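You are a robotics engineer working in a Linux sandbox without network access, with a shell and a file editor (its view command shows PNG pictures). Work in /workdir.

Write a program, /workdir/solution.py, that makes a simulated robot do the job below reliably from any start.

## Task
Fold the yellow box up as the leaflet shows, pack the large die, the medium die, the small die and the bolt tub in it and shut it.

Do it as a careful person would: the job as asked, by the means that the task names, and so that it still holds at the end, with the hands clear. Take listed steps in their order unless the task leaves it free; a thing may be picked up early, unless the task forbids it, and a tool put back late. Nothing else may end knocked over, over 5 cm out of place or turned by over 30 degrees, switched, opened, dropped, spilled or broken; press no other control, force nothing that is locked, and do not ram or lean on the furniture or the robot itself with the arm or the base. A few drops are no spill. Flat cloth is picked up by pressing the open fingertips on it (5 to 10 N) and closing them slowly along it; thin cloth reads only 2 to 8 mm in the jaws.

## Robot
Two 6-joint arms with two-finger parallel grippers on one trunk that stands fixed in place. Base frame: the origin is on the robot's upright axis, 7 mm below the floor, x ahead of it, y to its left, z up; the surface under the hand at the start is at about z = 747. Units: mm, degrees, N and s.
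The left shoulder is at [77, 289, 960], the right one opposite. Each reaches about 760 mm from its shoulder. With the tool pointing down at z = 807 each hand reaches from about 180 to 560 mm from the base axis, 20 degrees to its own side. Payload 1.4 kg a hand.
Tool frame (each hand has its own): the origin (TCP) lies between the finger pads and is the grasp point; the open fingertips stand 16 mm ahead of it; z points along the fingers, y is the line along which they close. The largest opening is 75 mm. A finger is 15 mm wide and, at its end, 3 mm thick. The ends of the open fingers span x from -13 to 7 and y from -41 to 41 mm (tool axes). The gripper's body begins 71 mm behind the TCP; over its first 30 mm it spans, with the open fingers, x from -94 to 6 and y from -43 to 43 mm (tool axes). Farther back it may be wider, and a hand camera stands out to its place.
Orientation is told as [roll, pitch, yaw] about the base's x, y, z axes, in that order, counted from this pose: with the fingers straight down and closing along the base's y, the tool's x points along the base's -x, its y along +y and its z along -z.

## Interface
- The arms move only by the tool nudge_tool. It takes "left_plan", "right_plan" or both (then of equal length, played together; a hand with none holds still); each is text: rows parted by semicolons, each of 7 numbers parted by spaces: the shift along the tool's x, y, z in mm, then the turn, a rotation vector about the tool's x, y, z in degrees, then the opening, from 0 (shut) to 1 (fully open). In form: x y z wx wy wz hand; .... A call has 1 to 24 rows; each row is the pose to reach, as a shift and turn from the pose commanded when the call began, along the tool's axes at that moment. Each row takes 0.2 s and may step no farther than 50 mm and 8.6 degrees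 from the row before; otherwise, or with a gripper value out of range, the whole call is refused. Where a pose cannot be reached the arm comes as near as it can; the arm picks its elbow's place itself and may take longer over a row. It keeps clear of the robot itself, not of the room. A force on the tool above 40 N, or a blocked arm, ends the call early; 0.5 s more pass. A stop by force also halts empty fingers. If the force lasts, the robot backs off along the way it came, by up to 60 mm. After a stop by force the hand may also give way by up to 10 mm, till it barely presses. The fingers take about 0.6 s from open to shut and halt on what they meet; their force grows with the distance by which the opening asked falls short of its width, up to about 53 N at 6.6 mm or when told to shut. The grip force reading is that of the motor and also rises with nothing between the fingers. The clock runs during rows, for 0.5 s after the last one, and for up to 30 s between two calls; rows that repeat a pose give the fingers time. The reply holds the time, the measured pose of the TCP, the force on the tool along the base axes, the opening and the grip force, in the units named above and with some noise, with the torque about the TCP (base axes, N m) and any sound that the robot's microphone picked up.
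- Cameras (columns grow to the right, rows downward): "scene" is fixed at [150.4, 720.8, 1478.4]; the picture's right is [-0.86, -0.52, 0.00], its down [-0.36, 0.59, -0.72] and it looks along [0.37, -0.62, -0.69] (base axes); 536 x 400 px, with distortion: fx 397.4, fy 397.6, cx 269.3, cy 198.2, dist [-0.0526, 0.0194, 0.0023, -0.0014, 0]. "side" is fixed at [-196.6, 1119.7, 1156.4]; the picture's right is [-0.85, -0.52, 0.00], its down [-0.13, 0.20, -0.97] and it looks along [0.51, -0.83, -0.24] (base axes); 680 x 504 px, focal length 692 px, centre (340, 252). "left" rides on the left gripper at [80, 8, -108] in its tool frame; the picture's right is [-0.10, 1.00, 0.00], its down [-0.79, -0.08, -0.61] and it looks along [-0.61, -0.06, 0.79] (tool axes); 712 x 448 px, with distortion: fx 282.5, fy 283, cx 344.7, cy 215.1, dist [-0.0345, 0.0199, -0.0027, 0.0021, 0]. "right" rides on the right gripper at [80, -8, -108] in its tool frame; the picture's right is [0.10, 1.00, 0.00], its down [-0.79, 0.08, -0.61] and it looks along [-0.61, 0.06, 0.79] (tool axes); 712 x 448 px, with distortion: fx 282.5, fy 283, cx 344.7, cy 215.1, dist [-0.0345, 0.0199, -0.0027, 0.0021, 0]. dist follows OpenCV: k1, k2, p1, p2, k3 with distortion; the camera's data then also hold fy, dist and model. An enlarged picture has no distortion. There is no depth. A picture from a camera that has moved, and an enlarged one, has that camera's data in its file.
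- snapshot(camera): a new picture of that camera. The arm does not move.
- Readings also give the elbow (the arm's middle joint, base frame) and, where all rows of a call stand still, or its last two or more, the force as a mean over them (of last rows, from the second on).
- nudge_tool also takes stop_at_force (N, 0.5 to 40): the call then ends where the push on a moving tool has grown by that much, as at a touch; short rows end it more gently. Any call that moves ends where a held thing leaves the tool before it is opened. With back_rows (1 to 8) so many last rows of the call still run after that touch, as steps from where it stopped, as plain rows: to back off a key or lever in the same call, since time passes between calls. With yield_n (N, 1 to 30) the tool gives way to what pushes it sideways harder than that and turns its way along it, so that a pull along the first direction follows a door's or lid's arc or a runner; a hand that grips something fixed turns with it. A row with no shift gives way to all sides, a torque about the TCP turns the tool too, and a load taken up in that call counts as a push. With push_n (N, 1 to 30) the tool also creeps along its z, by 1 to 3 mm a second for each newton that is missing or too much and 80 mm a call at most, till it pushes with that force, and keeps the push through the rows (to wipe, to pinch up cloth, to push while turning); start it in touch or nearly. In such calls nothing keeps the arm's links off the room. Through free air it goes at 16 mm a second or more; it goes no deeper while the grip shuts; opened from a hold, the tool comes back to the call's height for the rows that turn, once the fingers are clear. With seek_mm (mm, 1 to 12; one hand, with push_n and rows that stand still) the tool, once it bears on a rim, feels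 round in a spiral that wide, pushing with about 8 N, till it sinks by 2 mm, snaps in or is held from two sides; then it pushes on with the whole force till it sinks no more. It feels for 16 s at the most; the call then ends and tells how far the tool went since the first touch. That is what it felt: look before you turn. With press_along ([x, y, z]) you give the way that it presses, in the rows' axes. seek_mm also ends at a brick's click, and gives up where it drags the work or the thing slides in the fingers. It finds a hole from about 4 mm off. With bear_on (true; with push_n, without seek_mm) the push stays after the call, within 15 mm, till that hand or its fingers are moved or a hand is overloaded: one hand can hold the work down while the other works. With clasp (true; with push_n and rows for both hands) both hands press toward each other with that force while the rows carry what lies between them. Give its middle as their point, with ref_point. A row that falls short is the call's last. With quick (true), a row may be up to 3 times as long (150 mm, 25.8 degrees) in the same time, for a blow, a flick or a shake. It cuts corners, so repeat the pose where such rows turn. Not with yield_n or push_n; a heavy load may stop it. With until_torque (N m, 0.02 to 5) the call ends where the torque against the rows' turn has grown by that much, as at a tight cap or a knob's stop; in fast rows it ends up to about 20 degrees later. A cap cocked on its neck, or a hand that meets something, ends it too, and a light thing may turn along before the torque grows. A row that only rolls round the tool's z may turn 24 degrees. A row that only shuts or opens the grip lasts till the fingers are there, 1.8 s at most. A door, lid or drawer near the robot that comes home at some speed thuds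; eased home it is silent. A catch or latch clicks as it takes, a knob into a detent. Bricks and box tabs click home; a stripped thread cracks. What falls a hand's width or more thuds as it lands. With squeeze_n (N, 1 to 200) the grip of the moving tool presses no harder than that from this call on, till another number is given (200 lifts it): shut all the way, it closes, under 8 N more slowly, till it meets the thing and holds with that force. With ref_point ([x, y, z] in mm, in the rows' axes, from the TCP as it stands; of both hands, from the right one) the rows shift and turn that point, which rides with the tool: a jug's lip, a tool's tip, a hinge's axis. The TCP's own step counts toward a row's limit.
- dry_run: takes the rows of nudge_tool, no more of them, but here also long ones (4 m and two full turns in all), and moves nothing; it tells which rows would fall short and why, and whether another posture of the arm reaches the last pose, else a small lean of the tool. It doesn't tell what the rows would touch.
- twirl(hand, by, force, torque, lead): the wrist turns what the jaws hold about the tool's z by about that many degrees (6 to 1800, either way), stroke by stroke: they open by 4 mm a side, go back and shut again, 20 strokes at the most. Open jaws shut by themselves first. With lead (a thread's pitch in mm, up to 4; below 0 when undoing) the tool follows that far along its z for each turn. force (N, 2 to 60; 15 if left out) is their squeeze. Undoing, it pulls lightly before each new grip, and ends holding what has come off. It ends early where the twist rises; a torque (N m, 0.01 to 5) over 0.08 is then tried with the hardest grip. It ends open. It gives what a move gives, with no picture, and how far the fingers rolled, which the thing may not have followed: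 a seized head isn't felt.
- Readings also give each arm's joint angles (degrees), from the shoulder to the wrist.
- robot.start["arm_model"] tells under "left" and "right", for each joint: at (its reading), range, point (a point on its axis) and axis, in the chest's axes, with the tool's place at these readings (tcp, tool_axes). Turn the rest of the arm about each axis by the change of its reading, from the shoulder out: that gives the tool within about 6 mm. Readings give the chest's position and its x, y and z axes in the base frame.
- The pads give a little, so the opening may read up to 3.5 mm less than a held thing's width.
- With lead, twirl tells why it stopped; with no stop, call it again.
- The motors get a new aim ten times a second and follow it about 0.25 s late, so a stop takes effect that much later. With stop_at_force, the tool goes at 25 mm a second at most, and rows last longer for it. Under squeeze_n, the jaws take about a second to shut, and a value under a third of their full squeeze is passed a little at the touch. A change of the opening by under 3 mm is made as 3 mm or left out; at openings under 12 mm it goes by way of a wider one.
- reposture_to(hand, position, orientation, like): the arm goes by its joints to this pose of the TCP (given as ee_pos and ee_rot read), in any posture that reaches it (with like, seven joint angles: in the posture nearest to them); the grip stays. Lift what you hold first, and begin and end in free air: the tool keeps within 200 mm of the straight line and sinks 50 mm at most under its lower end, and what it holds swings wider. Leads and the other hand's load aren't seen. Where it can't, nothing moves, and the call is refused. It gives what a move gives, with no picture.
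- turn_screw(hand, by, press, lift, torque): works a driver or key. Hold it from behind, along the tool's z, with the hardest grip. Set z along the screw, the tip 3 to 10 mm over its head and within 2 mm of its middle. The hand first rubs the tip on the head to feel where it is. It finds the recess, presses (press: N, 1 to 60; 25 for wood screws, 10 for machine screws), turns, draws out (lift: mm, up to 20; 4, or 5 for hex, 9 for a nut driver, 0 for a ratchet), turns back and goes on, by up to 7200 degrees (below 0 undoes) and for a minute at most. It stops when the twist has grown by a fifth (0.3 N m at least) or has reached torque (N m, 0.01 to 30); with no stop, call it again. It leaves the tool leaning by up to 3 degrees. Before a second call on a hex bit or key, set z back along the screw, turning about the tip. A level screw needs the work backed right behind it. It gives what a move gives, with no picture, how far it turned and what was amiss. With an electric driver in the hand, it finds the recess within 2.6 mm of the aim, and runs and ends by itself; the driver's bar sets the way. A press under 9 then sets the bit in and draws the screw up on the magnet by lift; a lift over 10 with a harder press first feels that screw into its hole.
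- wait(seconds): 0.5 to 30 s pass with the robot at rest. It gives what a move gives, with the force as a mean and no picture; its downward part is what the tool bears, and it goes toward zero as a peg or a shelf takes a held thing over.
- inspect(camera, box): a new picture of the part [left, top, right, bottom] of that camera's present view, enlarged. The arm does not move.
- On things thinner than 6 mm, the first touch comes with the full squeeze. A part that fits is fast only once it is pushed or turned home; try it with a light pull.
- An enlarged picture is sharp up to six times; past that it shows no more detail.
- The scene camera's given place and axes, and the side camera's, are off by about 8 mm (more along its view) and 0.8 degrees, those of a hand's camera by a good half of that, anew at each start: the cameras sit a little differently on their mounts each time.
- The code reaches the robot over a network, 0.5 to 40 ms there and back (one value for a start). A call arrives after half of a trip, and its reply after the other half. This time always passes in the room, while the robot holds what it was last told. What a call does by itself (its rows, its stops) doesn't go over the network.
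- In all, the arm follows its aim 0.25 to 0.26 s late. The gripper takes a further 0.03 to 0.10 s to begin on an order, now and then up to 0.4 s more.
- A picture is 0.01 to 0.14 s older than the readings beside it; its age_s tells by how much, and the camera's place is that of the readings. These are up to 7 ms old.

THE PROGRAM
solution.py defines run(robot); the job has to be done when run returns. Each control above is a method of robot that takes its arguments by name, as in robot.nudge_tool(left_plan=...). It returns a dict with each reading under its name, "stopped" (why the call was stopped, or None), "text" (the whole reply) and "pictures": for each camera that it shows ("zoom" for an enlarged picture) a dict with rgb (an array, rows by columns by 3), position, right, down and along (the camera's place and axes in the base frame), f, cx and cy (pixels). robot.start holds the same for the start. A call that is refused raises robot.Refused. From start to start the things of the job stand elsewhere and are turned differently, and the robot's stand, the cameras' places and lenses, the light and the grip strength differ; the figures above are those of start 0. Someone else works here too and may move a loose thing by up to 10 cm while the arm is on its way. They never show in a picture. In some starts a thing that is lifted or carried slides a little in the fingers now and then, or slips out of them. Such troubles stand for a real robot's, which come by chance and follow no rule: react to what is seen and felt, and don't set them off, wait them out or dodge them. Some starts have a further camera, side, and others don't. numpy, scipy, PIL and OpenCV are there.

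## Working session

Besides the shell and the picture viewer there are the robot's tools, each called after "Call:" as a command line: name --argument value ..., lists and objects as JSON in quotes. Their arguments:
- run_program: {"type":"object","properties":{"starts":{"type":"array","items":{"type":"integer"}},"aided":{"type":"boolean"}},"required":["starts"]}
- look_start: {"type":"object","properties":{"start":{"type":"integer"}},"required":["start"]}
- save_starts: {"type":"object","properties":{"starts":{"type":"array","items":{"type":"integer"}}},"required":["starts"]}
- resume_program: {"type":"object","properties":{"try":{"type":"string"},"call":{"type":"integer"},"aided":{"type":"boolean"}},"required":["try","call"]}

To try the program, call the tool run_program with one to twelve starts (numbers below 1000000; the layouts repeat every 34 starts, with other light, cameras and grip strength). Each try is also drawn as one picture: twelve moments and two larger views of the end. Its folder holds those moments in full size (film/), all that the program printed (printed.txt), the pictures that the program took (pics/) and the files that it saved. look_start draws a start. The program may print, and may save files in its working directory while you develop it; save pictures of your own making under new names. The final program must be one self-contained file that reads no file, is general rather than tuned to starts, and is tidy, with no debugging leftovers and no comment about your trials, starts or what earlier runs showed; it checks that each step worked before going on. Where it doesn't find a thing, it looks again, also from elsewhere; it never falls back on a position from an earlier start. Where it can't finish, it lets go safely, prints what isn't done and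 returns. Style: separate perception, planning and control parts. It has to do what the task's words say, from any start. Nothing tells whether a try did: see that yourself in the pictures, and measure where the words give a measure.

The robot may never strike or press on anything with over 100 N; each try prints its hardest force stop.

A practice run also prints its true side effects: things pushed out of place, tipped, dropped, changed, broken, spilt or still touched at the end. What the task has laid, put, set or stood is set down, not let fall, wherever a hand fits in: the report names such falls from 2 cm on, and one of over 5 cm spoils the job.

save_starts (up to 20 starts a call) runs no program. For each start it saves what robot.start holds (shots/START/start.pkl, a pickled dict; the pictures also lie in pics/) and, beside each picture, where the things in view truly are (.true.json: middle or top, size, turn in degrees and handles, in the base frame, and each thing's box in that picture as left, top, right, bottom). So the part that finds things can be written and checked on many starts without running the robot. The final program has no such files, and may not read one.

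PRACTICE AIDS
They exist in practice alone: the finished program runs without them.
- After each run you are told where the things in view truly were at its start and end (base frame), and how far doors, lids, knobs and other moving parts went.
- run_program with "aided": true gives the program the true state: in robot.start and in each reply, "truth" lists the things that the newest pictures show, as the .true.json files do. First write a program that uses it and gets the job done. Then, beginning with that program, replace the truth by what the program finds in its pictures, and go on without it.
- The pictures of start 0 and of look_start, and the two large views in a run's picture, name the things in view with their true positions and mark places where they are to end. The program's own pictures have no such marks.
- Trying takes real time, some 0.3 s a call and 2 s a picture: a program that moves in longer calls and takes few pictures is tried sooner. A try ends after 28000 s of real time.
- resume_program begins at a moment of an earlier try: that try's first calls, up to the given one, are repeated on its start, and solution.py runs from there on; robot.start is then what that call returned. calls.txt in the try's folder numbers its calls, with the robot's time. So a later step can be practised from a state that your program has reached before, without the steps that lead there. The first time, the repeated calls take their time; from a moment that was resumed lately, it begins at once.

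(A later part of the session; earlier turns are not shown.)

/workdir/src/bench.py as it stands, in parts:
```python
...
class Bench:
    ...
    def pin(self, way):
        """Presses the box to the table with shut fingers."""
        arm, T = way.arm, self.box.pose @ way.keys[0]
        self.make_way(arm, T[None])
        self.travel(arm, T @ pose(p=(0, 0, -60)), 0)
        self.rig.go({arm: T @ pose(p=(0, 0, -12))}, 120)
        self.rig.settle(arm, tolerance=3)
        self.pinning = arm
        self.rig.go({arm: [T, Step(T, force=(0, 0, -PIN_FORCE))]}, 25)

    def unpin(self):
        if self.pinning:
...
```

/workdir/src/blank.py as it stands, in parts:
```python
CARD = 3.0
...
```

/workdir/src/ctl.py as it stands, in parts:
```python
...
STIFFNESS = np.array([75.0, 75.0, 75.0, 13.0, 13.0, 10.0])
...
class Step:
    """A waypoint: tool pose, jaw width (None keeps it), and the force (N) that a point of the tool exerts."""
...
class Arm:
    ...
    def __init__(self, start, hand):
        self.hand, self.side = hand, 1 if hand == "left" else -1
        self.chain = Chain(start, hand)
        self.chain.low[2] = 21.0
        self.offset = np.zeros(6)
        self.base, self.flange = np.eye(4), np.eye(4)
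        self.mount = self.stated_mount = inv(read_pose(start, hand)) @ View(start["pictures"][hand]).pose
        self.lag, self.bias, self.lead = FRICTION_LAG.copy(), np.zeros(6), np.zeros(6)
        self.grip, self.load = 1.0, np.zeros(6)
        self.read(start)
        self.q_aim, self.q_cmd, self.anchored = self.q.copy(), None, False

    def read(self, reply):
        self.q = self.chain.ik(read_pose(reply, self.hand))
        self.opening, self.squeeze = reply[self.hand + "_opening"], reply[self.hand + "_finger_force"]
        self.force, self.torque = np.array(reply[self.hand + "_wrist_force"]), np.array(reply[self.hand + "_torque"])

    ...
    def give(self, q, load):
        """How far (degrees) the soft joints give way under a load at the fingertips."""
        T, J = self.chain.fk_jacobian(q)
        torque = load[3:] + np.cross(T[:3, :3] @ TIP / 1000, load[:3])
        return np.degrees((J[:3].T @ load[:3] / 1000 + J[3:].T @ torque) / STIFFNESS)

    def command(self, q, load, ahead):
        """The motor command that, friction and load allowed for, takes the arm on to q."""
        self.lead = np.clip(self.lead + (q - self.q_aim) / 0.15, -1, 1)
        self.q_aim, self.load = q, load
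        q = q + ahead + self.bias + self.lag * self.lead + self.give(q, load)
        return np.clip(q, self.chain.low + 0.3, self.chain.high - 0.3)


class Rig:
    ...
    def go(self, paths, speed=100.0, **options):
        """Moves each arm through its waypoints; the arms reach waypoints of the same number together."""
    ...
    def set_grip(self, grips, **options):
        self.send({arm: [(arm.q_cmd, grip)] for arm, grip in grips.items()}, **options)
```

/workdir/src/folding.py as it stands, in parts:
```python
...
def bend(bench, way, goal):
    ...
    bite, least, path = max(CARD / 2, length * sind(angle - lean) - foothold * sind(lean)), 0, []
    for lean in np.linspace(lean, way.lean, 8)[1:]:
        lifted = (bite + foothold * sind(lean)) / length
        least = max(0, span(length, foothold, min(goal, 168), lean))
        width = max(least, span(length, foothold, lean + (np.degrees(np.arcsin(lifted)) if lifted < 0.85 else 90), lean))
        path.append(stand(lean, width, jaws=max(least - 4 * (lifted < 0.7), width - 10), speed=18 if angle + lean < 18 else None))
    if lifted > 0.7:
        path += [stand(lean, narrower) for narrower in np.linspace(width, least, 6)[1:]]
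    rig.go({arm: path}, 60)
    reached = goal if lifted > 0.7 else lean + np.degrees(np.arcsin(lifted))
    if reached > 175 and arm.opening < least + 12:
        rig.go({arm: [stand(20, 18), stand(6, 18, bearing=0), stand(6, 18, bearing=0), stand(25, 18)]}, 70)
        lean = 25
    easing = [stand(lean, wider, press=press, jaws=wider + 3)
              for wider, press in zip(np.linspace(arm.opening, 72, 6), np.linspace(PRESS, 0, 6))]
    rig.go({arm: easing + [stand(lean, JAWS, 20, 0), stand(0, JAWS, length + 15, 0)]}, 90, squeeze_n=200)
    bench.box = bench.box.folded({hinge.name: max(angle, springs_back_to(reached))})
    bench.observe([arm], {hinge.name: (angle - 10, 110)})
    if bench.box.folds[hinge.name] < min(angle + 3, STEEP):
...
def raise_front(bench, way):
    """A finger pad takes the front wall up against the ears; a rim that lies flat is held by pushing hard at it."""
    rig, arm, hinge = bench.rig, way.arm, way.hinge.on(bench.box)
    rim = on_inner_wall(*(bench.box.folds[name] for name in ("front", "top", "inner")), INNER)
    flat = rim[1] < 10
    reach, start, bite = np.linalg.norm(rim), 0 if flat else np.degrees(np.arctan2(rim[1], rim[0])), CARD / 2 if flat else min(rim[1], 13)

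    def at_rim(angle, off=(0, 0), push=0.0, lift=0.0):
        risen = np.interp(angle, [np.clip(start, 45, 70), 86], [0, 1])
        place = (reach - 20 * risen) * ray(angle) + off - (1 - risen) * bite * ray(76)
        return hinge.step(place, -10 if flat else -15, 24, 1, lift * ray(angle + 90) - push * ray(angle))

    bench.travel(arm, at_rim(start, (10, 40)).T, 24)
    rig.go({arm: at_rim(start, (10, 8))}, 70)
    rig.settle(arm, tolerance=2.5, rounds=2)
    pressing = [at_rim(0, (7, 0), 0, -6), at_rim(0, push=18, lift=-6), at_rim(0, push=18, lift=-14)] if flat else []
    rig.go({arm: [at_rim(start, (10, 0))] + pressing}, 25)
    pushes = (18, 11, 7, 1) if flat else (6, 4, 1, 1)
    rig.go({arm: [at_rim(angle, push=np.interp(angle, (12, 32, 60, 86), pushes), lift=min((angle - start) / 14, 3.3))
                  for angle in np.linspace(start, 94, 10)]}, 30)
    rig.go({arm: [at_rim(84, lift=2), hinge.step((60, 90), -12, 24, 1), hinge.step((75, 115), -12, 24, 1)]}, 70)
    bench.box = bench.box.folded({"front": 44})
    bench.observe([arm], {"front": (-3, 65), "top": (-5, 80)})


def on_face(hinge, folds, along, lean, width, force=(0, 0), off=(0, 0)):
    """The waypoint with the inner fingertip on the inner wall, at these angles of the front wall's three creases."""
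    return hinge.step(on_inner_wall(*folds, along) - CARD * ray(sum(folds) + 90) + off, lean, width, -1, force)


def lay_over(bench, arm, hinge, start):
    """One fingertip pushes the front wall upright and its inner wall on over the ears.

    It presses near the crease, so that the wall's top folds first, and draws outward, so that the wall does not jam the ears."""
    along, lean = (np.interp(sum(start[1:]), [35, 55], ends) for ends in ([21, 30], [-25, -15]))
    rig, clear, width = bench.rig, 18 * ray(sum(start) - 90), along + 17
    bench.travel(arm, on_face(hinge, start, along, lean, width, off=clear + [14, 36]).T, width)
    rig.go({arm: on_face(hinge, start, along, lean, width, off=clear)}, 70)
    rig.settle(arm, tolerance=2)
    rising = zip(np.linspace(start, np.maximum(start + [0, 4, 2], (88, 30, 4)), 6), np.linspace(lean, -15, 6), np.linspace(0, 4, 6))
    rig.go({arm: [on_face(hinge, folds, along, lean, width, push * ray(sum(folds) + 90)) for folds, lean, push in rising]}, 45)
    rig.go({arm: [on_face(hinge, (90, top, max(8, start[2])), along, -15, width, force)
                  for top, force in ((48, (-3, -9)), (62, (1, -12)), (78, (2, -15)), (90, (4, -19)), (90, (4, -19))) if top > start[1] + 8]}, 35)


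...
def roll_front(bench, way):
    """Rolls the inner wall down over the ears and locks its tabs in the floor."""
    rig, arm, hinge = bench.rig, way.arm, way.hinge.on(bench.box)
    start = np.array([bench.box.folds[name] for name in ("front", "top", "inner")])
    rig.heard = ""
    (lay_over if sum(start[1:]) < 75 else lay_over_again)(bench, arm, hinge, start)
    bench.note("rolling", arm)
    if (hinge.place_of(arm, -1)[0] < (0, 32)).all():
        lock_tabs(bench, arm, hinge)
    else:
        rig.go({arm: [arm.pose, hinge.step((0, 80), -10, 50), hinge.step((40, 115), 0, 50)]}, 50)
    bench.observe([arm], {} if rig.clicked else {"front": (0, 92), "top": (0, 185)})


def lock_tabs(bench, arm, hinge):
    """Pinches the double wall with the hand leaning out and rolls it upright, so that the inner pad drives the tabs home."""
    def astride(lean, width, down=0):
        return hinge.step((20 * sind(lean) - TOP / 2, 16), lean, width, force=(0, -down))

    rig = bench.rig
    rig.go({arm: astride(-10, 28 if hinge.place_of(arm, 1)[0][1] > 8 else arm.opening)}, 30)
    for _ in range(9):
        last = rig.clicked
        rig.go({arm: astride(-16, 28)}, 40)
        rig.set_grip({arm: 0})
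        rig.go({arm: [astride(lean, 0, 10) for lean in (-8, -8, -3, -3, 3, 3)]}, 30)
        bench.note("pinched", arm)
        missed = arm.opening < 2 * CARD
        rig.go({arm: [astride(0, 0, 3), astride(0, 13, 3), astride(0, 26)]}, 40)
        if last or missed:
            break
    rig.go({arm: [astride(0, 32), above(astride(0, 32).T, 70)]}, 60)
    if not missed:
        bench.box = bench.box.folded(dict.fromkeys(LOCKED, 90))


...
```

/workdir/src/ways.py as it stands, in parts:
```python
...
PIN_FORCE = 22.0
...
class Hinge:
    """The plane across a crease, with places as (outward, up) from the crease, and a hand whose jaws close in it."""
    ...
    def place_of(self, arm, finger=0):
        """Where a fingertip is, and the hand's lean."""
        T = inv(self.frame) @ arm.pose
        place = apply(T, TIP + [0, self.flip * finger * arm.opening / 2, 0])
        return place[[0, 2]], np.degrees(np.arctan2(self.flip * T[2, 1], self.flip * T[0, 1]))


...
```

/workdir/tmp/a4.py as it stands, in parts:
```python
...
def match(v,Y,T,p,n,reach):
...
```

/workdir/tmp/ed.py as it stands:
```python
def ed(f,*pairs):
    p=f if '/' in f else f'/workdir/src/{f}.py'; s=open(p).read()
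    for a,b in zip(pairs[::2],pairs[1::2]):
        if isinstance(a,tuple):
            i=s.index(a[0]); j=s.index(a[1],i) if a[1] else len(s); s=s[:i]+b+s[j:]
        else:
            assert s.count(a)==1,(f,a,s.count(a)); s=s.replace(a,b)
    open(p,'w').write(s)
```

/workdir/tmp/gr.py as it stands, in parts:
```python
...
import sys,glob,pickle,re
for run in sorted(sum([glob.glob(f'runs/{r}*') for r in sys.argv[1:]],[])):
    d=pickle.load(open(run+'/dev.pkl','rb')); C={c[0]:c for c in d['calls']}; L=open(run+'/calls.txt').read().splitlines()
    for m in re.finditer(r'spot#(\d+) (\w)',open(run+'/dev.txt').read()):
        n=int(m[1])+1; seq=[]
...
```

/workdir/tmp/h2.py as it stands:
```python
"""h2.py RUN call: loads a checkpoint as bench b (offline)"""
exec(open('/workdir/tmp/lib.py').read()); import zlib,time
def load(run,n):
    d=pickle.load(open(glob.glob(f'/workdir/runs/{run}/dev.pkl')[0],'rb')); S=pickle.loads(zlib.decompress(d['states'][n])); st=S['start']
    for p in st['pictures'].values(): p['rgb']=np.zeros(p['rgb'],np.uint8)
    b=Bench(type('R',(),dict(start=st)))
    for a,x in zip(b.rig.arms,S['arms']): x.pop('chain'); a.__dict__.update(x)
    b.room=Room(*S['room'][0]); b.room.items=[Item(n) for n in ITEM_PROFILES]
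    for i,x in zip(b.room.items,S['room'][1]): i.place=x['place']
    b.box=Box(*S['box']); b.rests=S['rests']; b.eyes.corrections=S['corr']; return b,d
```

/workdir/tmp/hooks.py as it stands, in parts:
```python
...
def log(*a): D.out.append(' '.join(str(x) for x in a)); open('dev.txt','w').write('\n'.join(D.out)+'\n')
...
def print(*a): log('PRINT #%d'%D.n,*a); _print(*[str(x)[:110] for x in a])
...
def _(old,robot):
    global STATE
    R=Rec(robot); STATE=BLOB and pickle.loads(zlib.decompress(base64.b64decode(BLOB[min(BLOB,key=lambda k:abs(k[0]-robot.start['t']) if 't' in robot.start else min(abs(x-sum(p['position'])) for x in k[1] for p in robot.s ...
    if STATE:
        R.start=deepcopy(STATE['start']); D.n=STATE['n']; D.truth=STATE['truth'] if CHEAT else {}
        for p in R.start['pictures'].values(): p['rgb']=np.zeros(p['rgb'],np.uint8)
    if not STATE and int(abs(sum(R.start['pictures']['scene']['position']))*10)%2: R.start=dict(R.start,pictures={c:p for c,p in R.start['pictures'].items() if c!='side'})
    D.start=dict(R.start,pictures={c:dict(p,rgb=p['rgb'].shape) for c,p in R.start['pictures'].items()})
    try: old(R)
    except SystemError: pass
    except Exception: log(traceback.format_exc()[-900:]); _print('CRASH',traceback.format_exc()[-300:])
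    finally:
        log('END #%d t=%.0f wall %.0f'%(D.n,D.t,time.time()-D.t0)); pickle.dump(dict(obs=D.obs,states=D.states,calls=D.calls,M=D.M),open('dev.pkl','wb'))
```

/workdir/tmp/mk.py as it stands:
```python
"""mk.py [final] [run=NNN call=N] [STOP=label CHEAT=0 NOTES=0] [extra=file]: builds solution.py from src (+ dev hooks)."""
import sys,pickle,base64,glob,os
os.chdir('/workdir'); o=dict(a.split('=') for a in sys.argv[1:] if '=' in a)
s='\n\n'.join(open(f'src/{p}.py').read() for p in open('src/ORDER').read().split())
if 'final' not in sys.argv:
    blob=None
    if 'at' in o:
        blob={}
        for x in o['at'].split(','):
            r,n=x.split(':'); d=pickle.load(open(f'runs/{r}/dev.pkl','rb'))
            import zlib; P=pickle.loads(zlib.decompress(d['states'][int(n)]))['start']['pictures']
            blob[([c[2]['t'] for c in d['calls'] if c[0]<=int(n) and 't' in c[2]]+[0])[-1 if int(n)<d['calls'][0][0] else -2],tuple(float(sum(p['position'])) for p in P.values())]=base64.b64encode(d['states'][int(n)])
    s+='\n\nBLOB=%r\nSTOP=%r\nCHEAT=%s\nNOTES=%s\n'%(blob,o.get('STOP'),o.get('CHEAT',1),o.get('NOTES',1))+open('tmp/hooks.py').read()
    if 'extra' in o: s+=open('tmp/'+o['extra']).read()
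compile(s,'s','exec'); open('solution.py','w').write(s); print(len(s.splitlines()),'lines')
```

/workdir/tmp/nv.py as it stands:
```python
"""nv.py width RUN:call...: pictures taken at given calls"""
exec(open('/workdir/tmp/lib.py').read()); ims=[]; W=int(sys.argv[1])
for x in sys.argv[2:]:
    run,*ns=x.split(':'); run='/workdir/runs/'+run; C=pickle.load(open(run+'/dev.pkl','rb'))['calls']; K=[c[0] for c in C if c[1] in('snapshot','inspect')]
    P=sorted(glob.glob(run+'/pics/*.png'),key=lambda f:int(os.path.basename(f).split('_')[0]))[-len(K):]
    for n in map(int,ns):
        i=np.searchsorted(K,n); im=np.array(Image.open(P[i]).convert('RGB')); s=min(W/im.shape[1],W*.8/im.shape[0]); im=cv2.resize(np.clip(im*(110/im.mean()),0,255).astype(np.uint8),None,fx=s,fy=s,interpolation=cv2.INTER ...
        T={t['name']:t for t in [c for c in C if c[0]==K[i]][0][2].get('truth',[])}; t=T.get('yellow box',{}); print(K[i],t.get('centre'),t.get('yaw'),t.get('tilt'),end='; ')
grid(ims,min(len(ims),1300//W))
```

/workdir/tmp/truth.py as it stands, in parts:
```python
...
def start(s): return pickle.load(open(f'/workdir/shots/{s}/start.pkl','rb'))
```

```bash
cd /workdir && cat > tmp/ro.py <<'E'
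"""ro.py RUN..: front and roll attempts"""
import sys,glob,re
for run in sorted(sum([glob.glob(f'runs/{r}*') for r in sys.argv[1:]],[])):
    o=[]; on=False
    for l in open(run+'/dev.txt'):
        m=re.match(r'#(\d+) t=\S+ (\w+) \w (\(.*?\))?',l)
        if m:
            on=m[2] in('front','roll')
            if on: o.append('\n  #%s %s%s'%(m[1],m[2][0].upper(),m[3].replace(' ','')))
        elif on:
            if 'rolling' in l: t=re.search(r'tip \[(.*?)\].*op (\S+)(.*)',l); o.append('y,z=%.0f,%.0f op%.0f'%(*map(float,t[1].split()[1:]),float(t[2]))+' '+'/'.join(re.findall(r'(?:front|top|inner)=(\S+)',t[3])))
            if 'pinched' in l: o.append('p'+''.join(re.findall(r'top=(\S+)',l)))
            if 'click' in l: o.append('CLICK')
            if 'force on' in l and 'PRINT' not in l: o.append('STOP')
            if 'front=' in l and 'see#' in l and 'roll=' in l: o.append('-> %s,%s'%re.search(r'front=(\S+) roll=(\S+)',l).groups()+(' T:'+l.split('TRUE ')[1].split(' SEEN')[0] if 'TRUE' in l else ''))
    print(run[5:],*o)
E
python tmp/ro.py 130 132
```

```text
130_start37 
  #400 F(-15,-1,10) -> 3,47 T:top=42 inner=1 
  #420 F(-15,-1,10) -> 29,43 
  #455 R(0,-1,0) y,z=-71,37 op41 82/92/15 -> 48,50 T:front=44 
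  #477 R(0,-1,0) y,z=-62,30 op47 91/83/20 -> 51,58 
  #500 R(0,-1,0) y,z=-74,3 op46 89/97/60 p72 CLICK p89 p94
130_start40 
  #386 F(-15,-1,20) -> 26,44 -> 25,45 
  #437 R(0,-1,0) y,z=-68,32 op43 91/88 -> 50,60 
  #454 R(0,-1,0) y,z=-70,2 op46 90/98/54 p74 CLICK p85 p90
130_start48 
  #430 F(0,-1,20) -> -0,4 
  #446 F(-15,-1,20) -> 41,20 T:front=36 top=26 inner=1 
  #481 R(0,-1,10) y,z=-71,38 op38 91/82 -> 56,37 T:front=50 top=42 inner=5 ns=82 
  #499 R(0,-1,10) y,z=-73,4 op39 90/98/59 p71 p75 CLICK p87 p91
130_start52 
  #445 F(0,-1,0) -> 31,31 
  #463 R(0,-1,0) y,z=-75,10 op39 90/98/59 p85 p72 CLICK p88 p93
130_start61 
  #326 F(-15,-1,20) 
  #370 F(0,-1,20) -> 35,25 
  #404 R(0,-1,10) y,z=-76,9 op38 90/98/59 p85 p70 p78 CLICK p92 p94
130_start64
132_start68 
  #417 F(0,-1,20) -> 6,28 
  #434 F(-15,-1,20) -> 37,28 T:nbe=90 
  #468 R(0,-1,0) y,z=-70,36 op38 91/85/14 -> 50,46 
  #483 R(0,-1,0) STOP 
  #517 R(0,-1,10) y,z=-58,39 op45 80/9/107 -> 50,77 
  #530 R(0,-1,10) y,z=-86,0 op46 89/67/104 p74 p74 CLICK p82 p85
132_start70 
  #413 F(15,-1,0) -> -1,5 
  #435 F(15,-1,0) -> 31,31 
  #454 R(20,-1,0) y,z=-77,10 op38 89/95/65 p72 p76 CLICK p86 p90
132_start72 
  #330 F(-15,-1,20) -> 2,-2 
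  #346 F(-15,-1,20) -> 33,30 
  #379 R(20,-1,0) y,z=-72,34 op38 91/88/27 -> 60,50 T:front=50 top=50 inner=26 ns=82 
  #398 R(20,-1,0) STOP 
  #430 R(20,-1,10) y,z=-60,38 op45 80/6/107 -> 46,83 T:front=50 
  #445 R(20,-1,10) y,z=-58,39 op45 83/3/110 -> 51,75 
  #461 R(20,-1,10) y,z=-15,73 op74 84/34/68 -> 47,84 T:ns=82 
  #475 R(20,-1,10) y,z=-57,25 op38 90/35/101 p63 p66 p67 p68 p69 p69 p70 p69 p70 -> 45,100 T:front=52 nfe=85 
  #542 R(20,-1,10) y,z=-53,47 op39 92/23/78 -> 48,101 T:front=53
132_start73 
  #368 F(0,1,10) -> 1,12 
  #388 F(0,1,10) -> 39,19 
  #407 R(0,-1,0) y,z=-74,42 op39 94/64/13 -> 54,32 T:ns=82 
  #427 R(0,-1,0) y,z=-76,2 op38 89/97/62 p71 p78 CLICK p91 p94
132_start75 
  #375 F(0,-1,0) -> 0,12 
  #396 F(0,-1,0) -> 38,19 
  #415 R(0,-1,0) y,z=-77,38 op38 91/30/85 -> 50,60 
  #431 R(0,-1,0) y,z=-67,2 op47 89/33/107 p37 p66 p72 p76 CLICK p80 p88
132_start76 
  #333 F(-15,-1,0) -> 30,30 
  #351 R(0,-1,0) y,z=-74,9 op38 89/97/62 p73 CLICK p86 p92
132_start77 
  #396 F(0,-1,10) -> -0,5 
  #416 F(0,-1,10) -> 40,21 
  #434 R(-20,-1,10) STOP 
  #471 R(0,-1,20) y,z=-72,28 op40 91/88/26 p74 CLICK p86 p91
132_start78 
  #365 F(0,-1,0) -> -0,7 
  #384 F(0,-1,0) -> 37,24 
  #401 R(0,-1,0) y,z=-73,34 op38 91/89/14 -> 50,50 
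  #419 R(0,-1,0) y,z=-76,1 op44 89/96/63 p75 p78 CLICK p89 p94
132_start79
132_start80 
  #442 F(0,-1,20) -> 0,45 
  #459 F(-15,-1,20) -> 2,46 
  #475 F(-15,-1,20) -> 2,46 
  #490 F(-15,-1,20) -> 2,45 
  #508 F(0,-1,20) STOP 
  #538 F(-15,-1,20) -> 3,46 
  #553 F(-15,-1,20) -> 3,49
```

```bash
cd /workdir && grep "front r" runs/132_start{80,76,78}/dev.txt | cut -c6-100 | head -12; cat > tmp/fr.py <<'E'
"""fr.py RUN:call ...: readings during front raising"""
exec(open('/workdir/tmp/h2.py').read())
for x in sys.argv[1:]:
    run,n=x.split(':'); n=int(n); d=pickle.load(open(f'/workdir/runs/{run}/dev.pkl','rb')); b,d=load(run,max(k for k in d['states'] if k<=n)); L=open(f'/workdir/runs/{run}/dev.txt').read()
    m=re.search(r'#%d t=\S+ (\w+) (\w) (\(.*?\)).*?see#(\d+).*?see#(\d+) \S+ (\S+ \S+)'%n,L,re.S); arm=b.rig.right; h=Hinge('front',*eval(m[3]),b.box); print(x,m[3],m[6]); o=[]
    for k,f,r in d['calls']:
        if int(m[4])<k<int(m[5]) and f=='nudge_tool':
            arm.read(r); (p,l)=h.place_of(arm,1); F=h.frame[:3,:3].T@arm.force
            o.append('%d (%.0f,%.0f) l%.0f F%.0f,%.0f'%(k,*p,l,F[0],F[2]))
    print('  '+' | '.join(o[1:8]))
E
python tmp/fr.py 132_start80:442 132_start80:459 132_start76:333 132_start78:365 132_start78:384 132_start77:396 132_start75:375 132_start72:330 132_start70:413; python tmp/nv.py 430 132_start80:457:458:464
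```

```text
132_start80/dev.txt:#442 t=1005/950 front r (0, -1, 20) pin [ 0. 58.] tilt 20
132_start80/dev.txt:#459 t=1044/984 front r (-15, -1, 20) pin [ 0. 42.] tilt 30
132_start80/dev.txt:#475 t=1076/1014 front r (-15, -1, 20) pin [ 0. 42.] tilt 30
132_start80/dev.txt:#490 t=1104/1042 front r (-15, -1, 20) pin [ 0. 42.] tilt 30
132_start80/dev.txt:#508 t=1136/1072 front r (0, -1, 20) pin [ 0. 58.] tilt 20
132_start80/dev.txt:#538 t=1200/1130 front r (-15, -1, 20) pin [ 0. 42.] tilt 30
132_start80/dev.txt:#553 t=1231/1159 front r (-15, -1, 20) pin [ 0. 42.] tilt 30
132_start76/dev.txt:#333 t=616/645 front r (-15, -1, 0) pin [ 0. 42.] tilt 20
132_start78/dev.txt:#365 t=703/740 front r (0, -1, 0) pin [ 0. 42.] tilt 20
132_start78/dev.txt:#384 t=748/779 front r (0, -1, 0) pin [ 0. 42.] tilt 20
132_start80:442 (0, -1, 20) front=0 roll=45
  450 (104,9) l-10 F0,2 | 451 (109,6) l-10 F-0,2 | 452 (110,8) l-10 F0,-0 | 453 (89,-4) l-9 F16,15 | 454 (36,54) l-12 F3,-2 | 455 (-26,68) l-12 F1,-1 | 456 (76,121) l-12 F-2,1
132_start80:459 (-15, -1, 20) front=2 roll=46
  466 (88,35) l-15 F1,3 | 467 (91,34) l-15 F-0,3 | 468 (91,34) l-15 F-1,-0 | 469 (94,31) l-15 F0,3 | 470 (-18,70) l-17 F-1,-2 | 471 (-25,70) l-17 F-0,-1 | 472 (77,114) l-12 F-0,-0
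132_start76:333 (-15, -1, 0) front=30 roll=30
  341 (110,4) l-10 F-1,2 | 342 (111,5) l-10 F1,-2 | 343 (111,5) l-10 F1,-3 | 344 (95,-1) l-10 F17,16 | 345 (48,69) l-11 F3,-2 | 346 (-12,81) l-11 F5,1 | 347 (77,113) l-12 F0,-2
132_start78:365 (0, -1, 0) front=-0 roll=7
  375 (109,5) l-10 F-0,4 | 376 (111,6) l-10 F0,-2 | 377 (98,-2) l-9 F17,14 | 378 (30,75) l-15 F5,-0 | 379 (-20,81) l-13 F7,-3 | 380 (76,112) l-12 F-4,-0
132_start78:384 (0, -1, 0) front=37 roll=24
  393 (112,5) l-9 F-0,2 | 394 (98,-2) l-9 F19,14 | 395 (42,70) l-13 F9,0 | 396 (-12,82) l-11 F9,0 | 397 (74,113) l-12 F-5,-2
132_start77:396 (0, -1, 10) front=-0 roll=5
  406 (107,6) l-10 F-0,3 | 407 (110,6) l-10 F0,2 | 408 (111,8) l-10 F3,-0 | 409 (94,-1) l-10 F16,15 | 410 (26,74) l-15 F5,1 | 411 (-22,83) l-13 F8,-1 | 412 (77,112) l-12 F-4,-1
132_start75:375 (0, -1, 0) front=0 roll=12
  387 (110,5) l-10 F-0,2 | 388 (111,5) l-10 F0,-2 | 389 (98,-2) l-10 F18,13 | 390 (25,77) l-16 F5,-0 | 391 (-17,82) l-13 F8,-0 | 392 (79,112) l-11 F-4,-1
132_start72:330 (-15, -1, 20) front=2 roll=-2
  337 (108,7) l-10 F-0,2 | 338 (109,8) l-10 F2,1 | 339 (110,7) l-10 F3,1 | 340 (95,1) l-10 F20,16 | 341 (22,75) l-16 F6,1 | 342 (-23,85) l-13 F8,-1 | 343 (75,112) l-11 F-4,-1
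132_start70:413 (15, -1, 0) front=-1 roll=5
  425 (111,5) l-10 F0,2 | 426 (112,5) l-10 F1,1 | 427 (111,6) l-10 F3,1 | 428 (98,-0) l-10 F18,14 | 429 (26,79) l-16 F5,0 | 430 (-22,85) l-13 F7,-1 | 431 (77,114) l-11 F-4,-2
457 [453.0, 96.0, 741.0] 32.0 0; 458 [453.0, 96.0, 741.0] 32.0 0; 464 [453.0, 96.0, 741.0] 32.0 0; 
```

View /workdir/tmp/m.png

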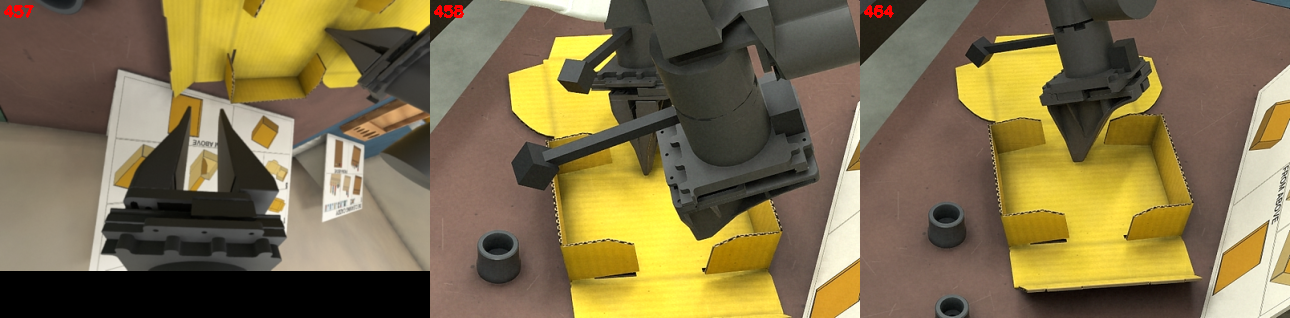

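```bash
cd /workdir && cat > tmp/e.py <<'E'
exec(open('tmp/ed.py').read())
ed('folding',"if reached > 175 and arm.opening < least + 12:","if reached > 175 and arm.opening < least + 12 and foothold > length + 3:",
"""    reach, start, bite = np.linalg.norm(rim), 0 if flat else np.degrees(np.arctan2(rim[1], rim[0])), CARD / 2 if flat else min(rim[1], 13)
""","""    reach, start = np.linalg.norm(rim), 0 if flat else np.degrees(np.arctan2(rim[1], rim[0]))
    bite = CARD / 2 if flat else np.interp(rim[1], (10, 14, 22, 38), (10, 14, 15, 24))
""",
"""    rig.go({arm: at_rim(start, (10, 8))}, 70)""","""    rig.go({arm: at_rim(start, (10, 8 if rim[1] < 22 else 0))}, 70)""",
"""    pressing = [at_rim(0, (7, 0), 0, -6), at_rim(0, push=18, lift=-6), at_rim(0, push=18, lift=-14)] if flat else []
    rig.go({arm: [at_rim(start, (10, 0))] + pressing}, 25)""",
"""    pressing = [((7, 0), 0, -6), ((0, 0), 18, -6), ((0, 0), 18, -14)] if flat else [((0, 0), 5, -1)]
    rig.go({arm: [at_rim(start, *step) for step in [((10, 0),), *pressing]]}, 25)""",
"""    rig.go({arm: [on_face(hinge, (90, top, max(8, start[2])), along, -15, width, force)
                  for top, force in ((48, (-3, -9)), (62, (1, -12)), (78, (2, -15)), (90, (4, -19)), (90, (4, -19))) if top > start[1] + 8]}, 35)
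""","""    folding = [(48, (-3, -9)), (62, (1, -12)), (78, (2, -15)), (90, (4, -19)), (90, (4, -19))]
    with suppress(Hindered):
        rig.go({arm: [on_face(hinge, (90, top, max(8, start[2])), along, -15, width, force)
                      for top, force in folding if top > min(start[1] + 8, 70)]}, 35)
""","< 75 else","< 115 else",
"""    for _ in range(9):
        last = rig.clicked
        rig.go({arm: astride(-16, 28)}, 40)
        rig.set_grip({arm: 0})
        rig.go({arm: [astride(lean, 0, 10) for lean in (-8, -8, -3, -3, 3, 3)]}, 30)""","""    for more in (0, 0, 0, 3, 3, 6, 6, 9, 9):
        last, more = rig.clicked, more * (not rig.clicked)
        rig.go({arm: astride(-16 - more, 28 + more)}, 40)
        rig.set_grip({arm: 0})
        rig.go({arm: [astride(lean, 0, 10 + more) for lean in (-8, -8, -3, -3, 3 + more, 3 + more)]}, 30)""")
ed('ctl',"self.grip, self.load = 1.0, np.zeros(6)","self.grip, self.load, self.softness = 1.0, np.zeros(6), 1.0",
"J[3:].T @ torque) / STIFFNESS)","J[3:].T @ torque) * self.softness / STIFFNESS)",
"    def command(self",'''    def gauge(self):
        """Corrects the softness of the joints by the force that is read while the hand presses on the table."""
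        if self.force[2] > 12:
            self.softness = np.clip(self.softness * ((2 - self.load[2]) / self.force[2]) ** 0.4, 0.7, 1.15)

    def command(self''')
ed('bench',"""Step(T, force=(0, 0, -PIN_FORCE))]}, 25)
""","""Step(T, force=(0, 0, -PIN_FORCE))]}, 25)
        arm.gauge()
""")
ed('folding',"""    rig.go({arm: path}, 60)
""","""    arm.gauge()
    rig.go({arm: path}, 60)
""")
ed('/workdir/tmp/hooks.py',"log('END #%d","log('END #%d")
E
python tmp/e.py && python tmp/mk.py at=132_start72:475,132_start72:541,132_start80:458 CHEAT=0 STOP=flap; cat src/calib.py; python tmp/nv.py 325 132_start79:4:7:10:13:16:19:22:25
```

```text
ROUGH_LEVEL = 742.0
FINGERTIP_WINDOW = [230, 140, 460, 285]
FINGERTIP_MARKS = np.array([[5.3, -38.7, 15.5], [5.3, 38.7, 15.5]])


def calibrate_mount(arm, views):
    """Finds where the hand camera sits, from where its enlarged views show the open fingertips; tells whether that worked."""
    marks, view = FINGERTIP_MARKS + np.outer([-1, 1], [0, (arm.opening - JAWS) / 2, 0]), views[-1]
    view.pose = arm.mount
    found = [[tip for each in views if (tip := find_fingertip(each, pixel)) is not None] for pixel in view.project(marks)]
    if not all(found):
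        return False
    tips = [np.median(pixels, 0) for pixels in found]

    def residual(x):
        view.pose = pose(p=x) @ arm.mount
        return (view.project(marks) - tips).ravel()
    shift, _ = solve_robust(residual, np.zeros(3), 50.0, np.full(3, 0.1))
    if np.abs(residual(shift)).max() > 5 or np.linalg.norm(shift) > 14:
        return False
    arm.mount = pose(p=shift) @ arm.mount
    return True


def locate_camera(view, box, spread):
    """Corrects a view's pose so that it shows the flat blank where the box is taken to be; tells whether that worked."""
    eye, seen_at = view.pose[:3, 3], search_place(box, [view], 65, 13).pose[:3, 3]
    view.pose = pose(from_rotvec(np.cross(unit(seen_at - eye), unit(box.pose[:3, 3] - eye))) @ view.pose[:3, :3], eye)
    view.spread = np.repeat(spread, 3)
    fit_box(box, [view], (25, 18, 12, 8, 5, 3, 2, 2), 0.01, {})
    share, count = agreement(box, [view])
    return share > 0.75 and count > 130


def calibrate_arms(sightings, box):
    """Fits the arms' joint offsets and the box's pose to sightings (arm, motor angles, camera in the box frame)."""
    arms = list(dict.fromkeys(s[0] for s in sightings))
    spread = np.r_[[50, 50, 50, 10], np.tile([0.8, 1, 1, 2.5, 2.5, 2.5, 3, 3, 3, 0.4, 0.4, 0.4, 1.5, 1.5, 1.5], len(arms))]

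    def unpack(x):
        B = level_pose(*(box[:3, 3] + x[:3]), yaw_of(box) + x[3])
        return B, {arm: (v[:6], pose(p=v[6:9]), nudged(v[9:])) for arm, v in zip(arms, x[4:].reshape(len(arms), -1))}

    def residual(x):
        B, models = unpack(x)
        out = []
        for arm, q, camera in sightings:
            offset, base, flange = models[arm]
            D = inv(B @ camera @ inv(arm.mount)) @ base @ arm.chain.fk(q + offset) @ flange
            out.append(np.r_[D[:3, 3] / 1.5, np.degrees(rotvec(D[:3, :3])) / 0.35])
        return np.concatenate(out)
    x, _ = solve_robust(residual, np.zeros(len(spread)), 100.0, 1 / spread, 2)
    x, _ = solve_robust(residual, x, 2.0, 1 / spread, 3)
    B, models = unpack(x)
    for arm in arms:
        arm.offset, arm.base, arm.flange = models[arm]
    return B, residual(x).reshape(-1, 6)
5 [326.0, 104.0, 744.0] 50.0 0; 8 [326.0, 104.0, 744.0] 50.0 0; 11 [326.0, 104.0, 744.0] 50.0 0; 15 [326.0, 104.0, 744.0] 50.0 0; 16 [326.0, 104.0, 744.0] 50.0 0; 19 [326.0, 104.0, 744.0] 50.0 0; 22 [326.0, 104.0, 744.0] 50.0 0; 25 [326.0, 104.0, 744.0] 50.0 0; Traceback (most recent call last):
  File "/workdir/tmp/mk.py", line 11, in <module>
    import zlib; P=pickle.loads(zlib.decompress(d['states'][int(n)]))['start']['pictures']
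                                                ~~~~~~~~~~~^^^^^^^^
KeyError: 541
```

View /workdir/tmp/m.png

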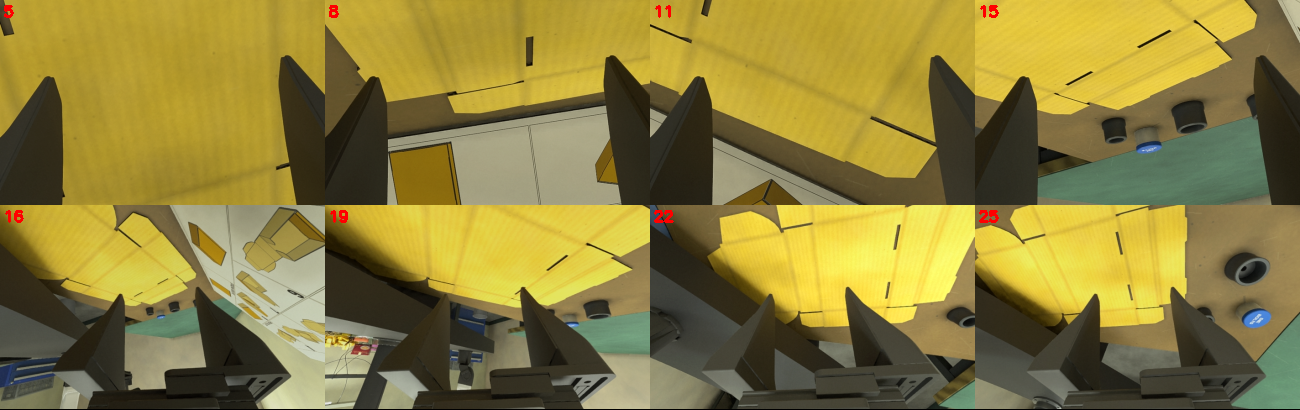

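```bash
cd /workdir && wc -l src/*.py && cat src/calib.py && grep -n "def find_fingertip" -A45 src/percept.py && grep -n FINGERTIP src/*.py
```

```text
   214 src/bench.py
   127 src/blank.py
    57 src/calib.py
    66 src/cam.py
   212 src/ctl.py
   260 src/folding.py
    98 src/items.py
   176 src/job.py
   177 src/kin.py
   123 src/packing.py
    53 src/percept.py
   118 src/plan.py
    86 src/shape.py
    76 src/table.py
   187 src/track.py
   381 src/ways.py
  2411 total
ROUGH_LEVEL = 742.0
FINGERTIP_WINDOW = [230, 140, 460, 285]
FINGERTIP_MARKS = np.array([[5.3, -38.7, 15.5], [5.3, 38.7, 15.5]])


def calibrate_mount(arm, views):
    """Finds where the hand camera sits, from where its enlarged views show the open fingertips; tells whether that worked."""
    marks, view = FINGERTIP_MARKS + np.outer([-1, 1], [0, (arm.opening - JAWS) / 2, 0]), views[-1]
    view.pose = arm.mount
    found = [[tip for each in views if (tip := find_fingertip(each, pixel)) is not None] for pixel in view.project(marks)]
    if not all(found):
        return False
    tips = [np.median(pixels, 0) for pixels in found]

    def residual(x):
        view.pose = pose(p=x) @ arm.mount
        return (view.project(marks) - tips).ravel()
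    shift, _ = solve_robust(residual, np.zeros(3), 50.0, np.full(3, 0.1))
    if np.abs(residual(shift)).max() > 5 or np.linalg.norm(shift) > 14:
        return False
    arm.mount = pose(p=shift) @ arm.mount
    return True


def locate_camera(view, box, spread):
    """Corrects a view's pose so that it shows the flat blank where the box is taken to be; tells whether that worked."""
    eye, seen_at = view.pose[:3, 3], search_place(box, [view], 65, 13).pose[:3, 3]
    view.pose = pose(from_rotvec(np.cross(unit(seen_at - eye), unit(box.pose[:3, 3] - eye))) @ view.pose[:3, :3], eye)
    view.spread = np.repeat(spread, 3)
    fit_box(box, [view], (25, 18, 12, 8, 5, 3, 2, 2), 0.01, {})
    share, count = agreement(box, [view])
    return share > 0.75 and count > 130


def calibrate_arms(sightings, box):
    """Fits the arms' joint offsets and the box's pose to sightings (arm, motor angles, camera in the box frame)."""
    arms = list(dict.fromkeys(s[0] for s in sightings))
    spread = np.r_[[50, 50, 50, 10], np.tile([0.8, 1, 1, 2.5, 2.5, 2.5, 3, 3, 3, 0.4, 0.4, 0.4, 1.5, 1.5, 1.5], len(arms))]

    def unpack(x):
        B = level_pose(*(box[:3, 3] + x[:3]), yaw_of(box) + x[3])
        return B, {arm: (v[:6], pose(p=v[6:9]), nudged(v[9:])) for arm, v in zip(arms, x[4:].reshape(len(arms), -1))}

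    def residual(x):
        B, models = unpack(x)
        out = []
        for arm, q, camera in sightings:
            offset, base, flange = models[arm]
            D = inv(B @ camera @ inv(arm.mount)) @ base @ arm.chain.fk(q + offset) @ flange
            out.append(np.r_[D[:3, 3] / 1.5, np.degrees(rotvec(D[:3, :3])) / 0.35])
        return np.concatenate(out)
    x, _ = solve_robust(residual, np.zeros(len(spread)), 100.0, 1 / spread, 2)
    x, _ = solve_robust(residual, x, 2.0, 1 / spread, 3)
    B, models = unpack(x)
    for arm in arms:
        arm.offset, arm.base, arm.flange = models[arm]
    return B, residual(x).reshape(-1, 6)
41:def find_fingertip(view, near):
42-    """The pixel of a dark fingertip that points up in an enlarged picture; None unless it stands before a bright ground."""
43-    left, top = np.maximum(np.rint(near).astype(int) - [80, 55], 0)
44-    value = view.smooth[top:top + 130, left:left + 160].max(2)
45-    low, high = np.percentile(value, [2, 70])
46-    dark = cv2.morphologyEx((value < 0.55 * low + 0.45 * high).astype(np.uint8), cv2.MORPH_OPEN, np.ones((5, 5), np.uint8))
47-    labels = cv2.connectedComponents(dark)[1]
48-    if high < 1.6 * low + 15 or not labels[-1].any():
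49-        return None
50-    rows, cols = np.nonzero(labels == np.bincount(labels[-1])[1:].argmax() + 1)
51-    if rows.min() < 3 or not 20 < (rows == rows.min() + 25).sum() < 50:
52-        return None
53-    return np.array([left + cols[rows <= rows.min() + 3].mean(), top + rows.min() - 0.5])
src/bench.py:177:                close_ups.append(View(self.rig.robot.inspect(camera=arm.hand, box=FINGERTIP_WINDOW)["pictures"]["zoom"]))
src/calib.py:2:FINGERTIP_WINDOW = [230, 140, 460, 285]
src/calib.py:3:FINGERTIP_MARKS = np.array([[5.3, -38.7, 15.5], [5.3, 38.7, 15.5]])
src/calib.py:8:    marks, view = FINGERTIP_MARKS + np.outer([-1, 1], [0, (arm.opening - JAWS) / 2, 0]), views[-1]
```

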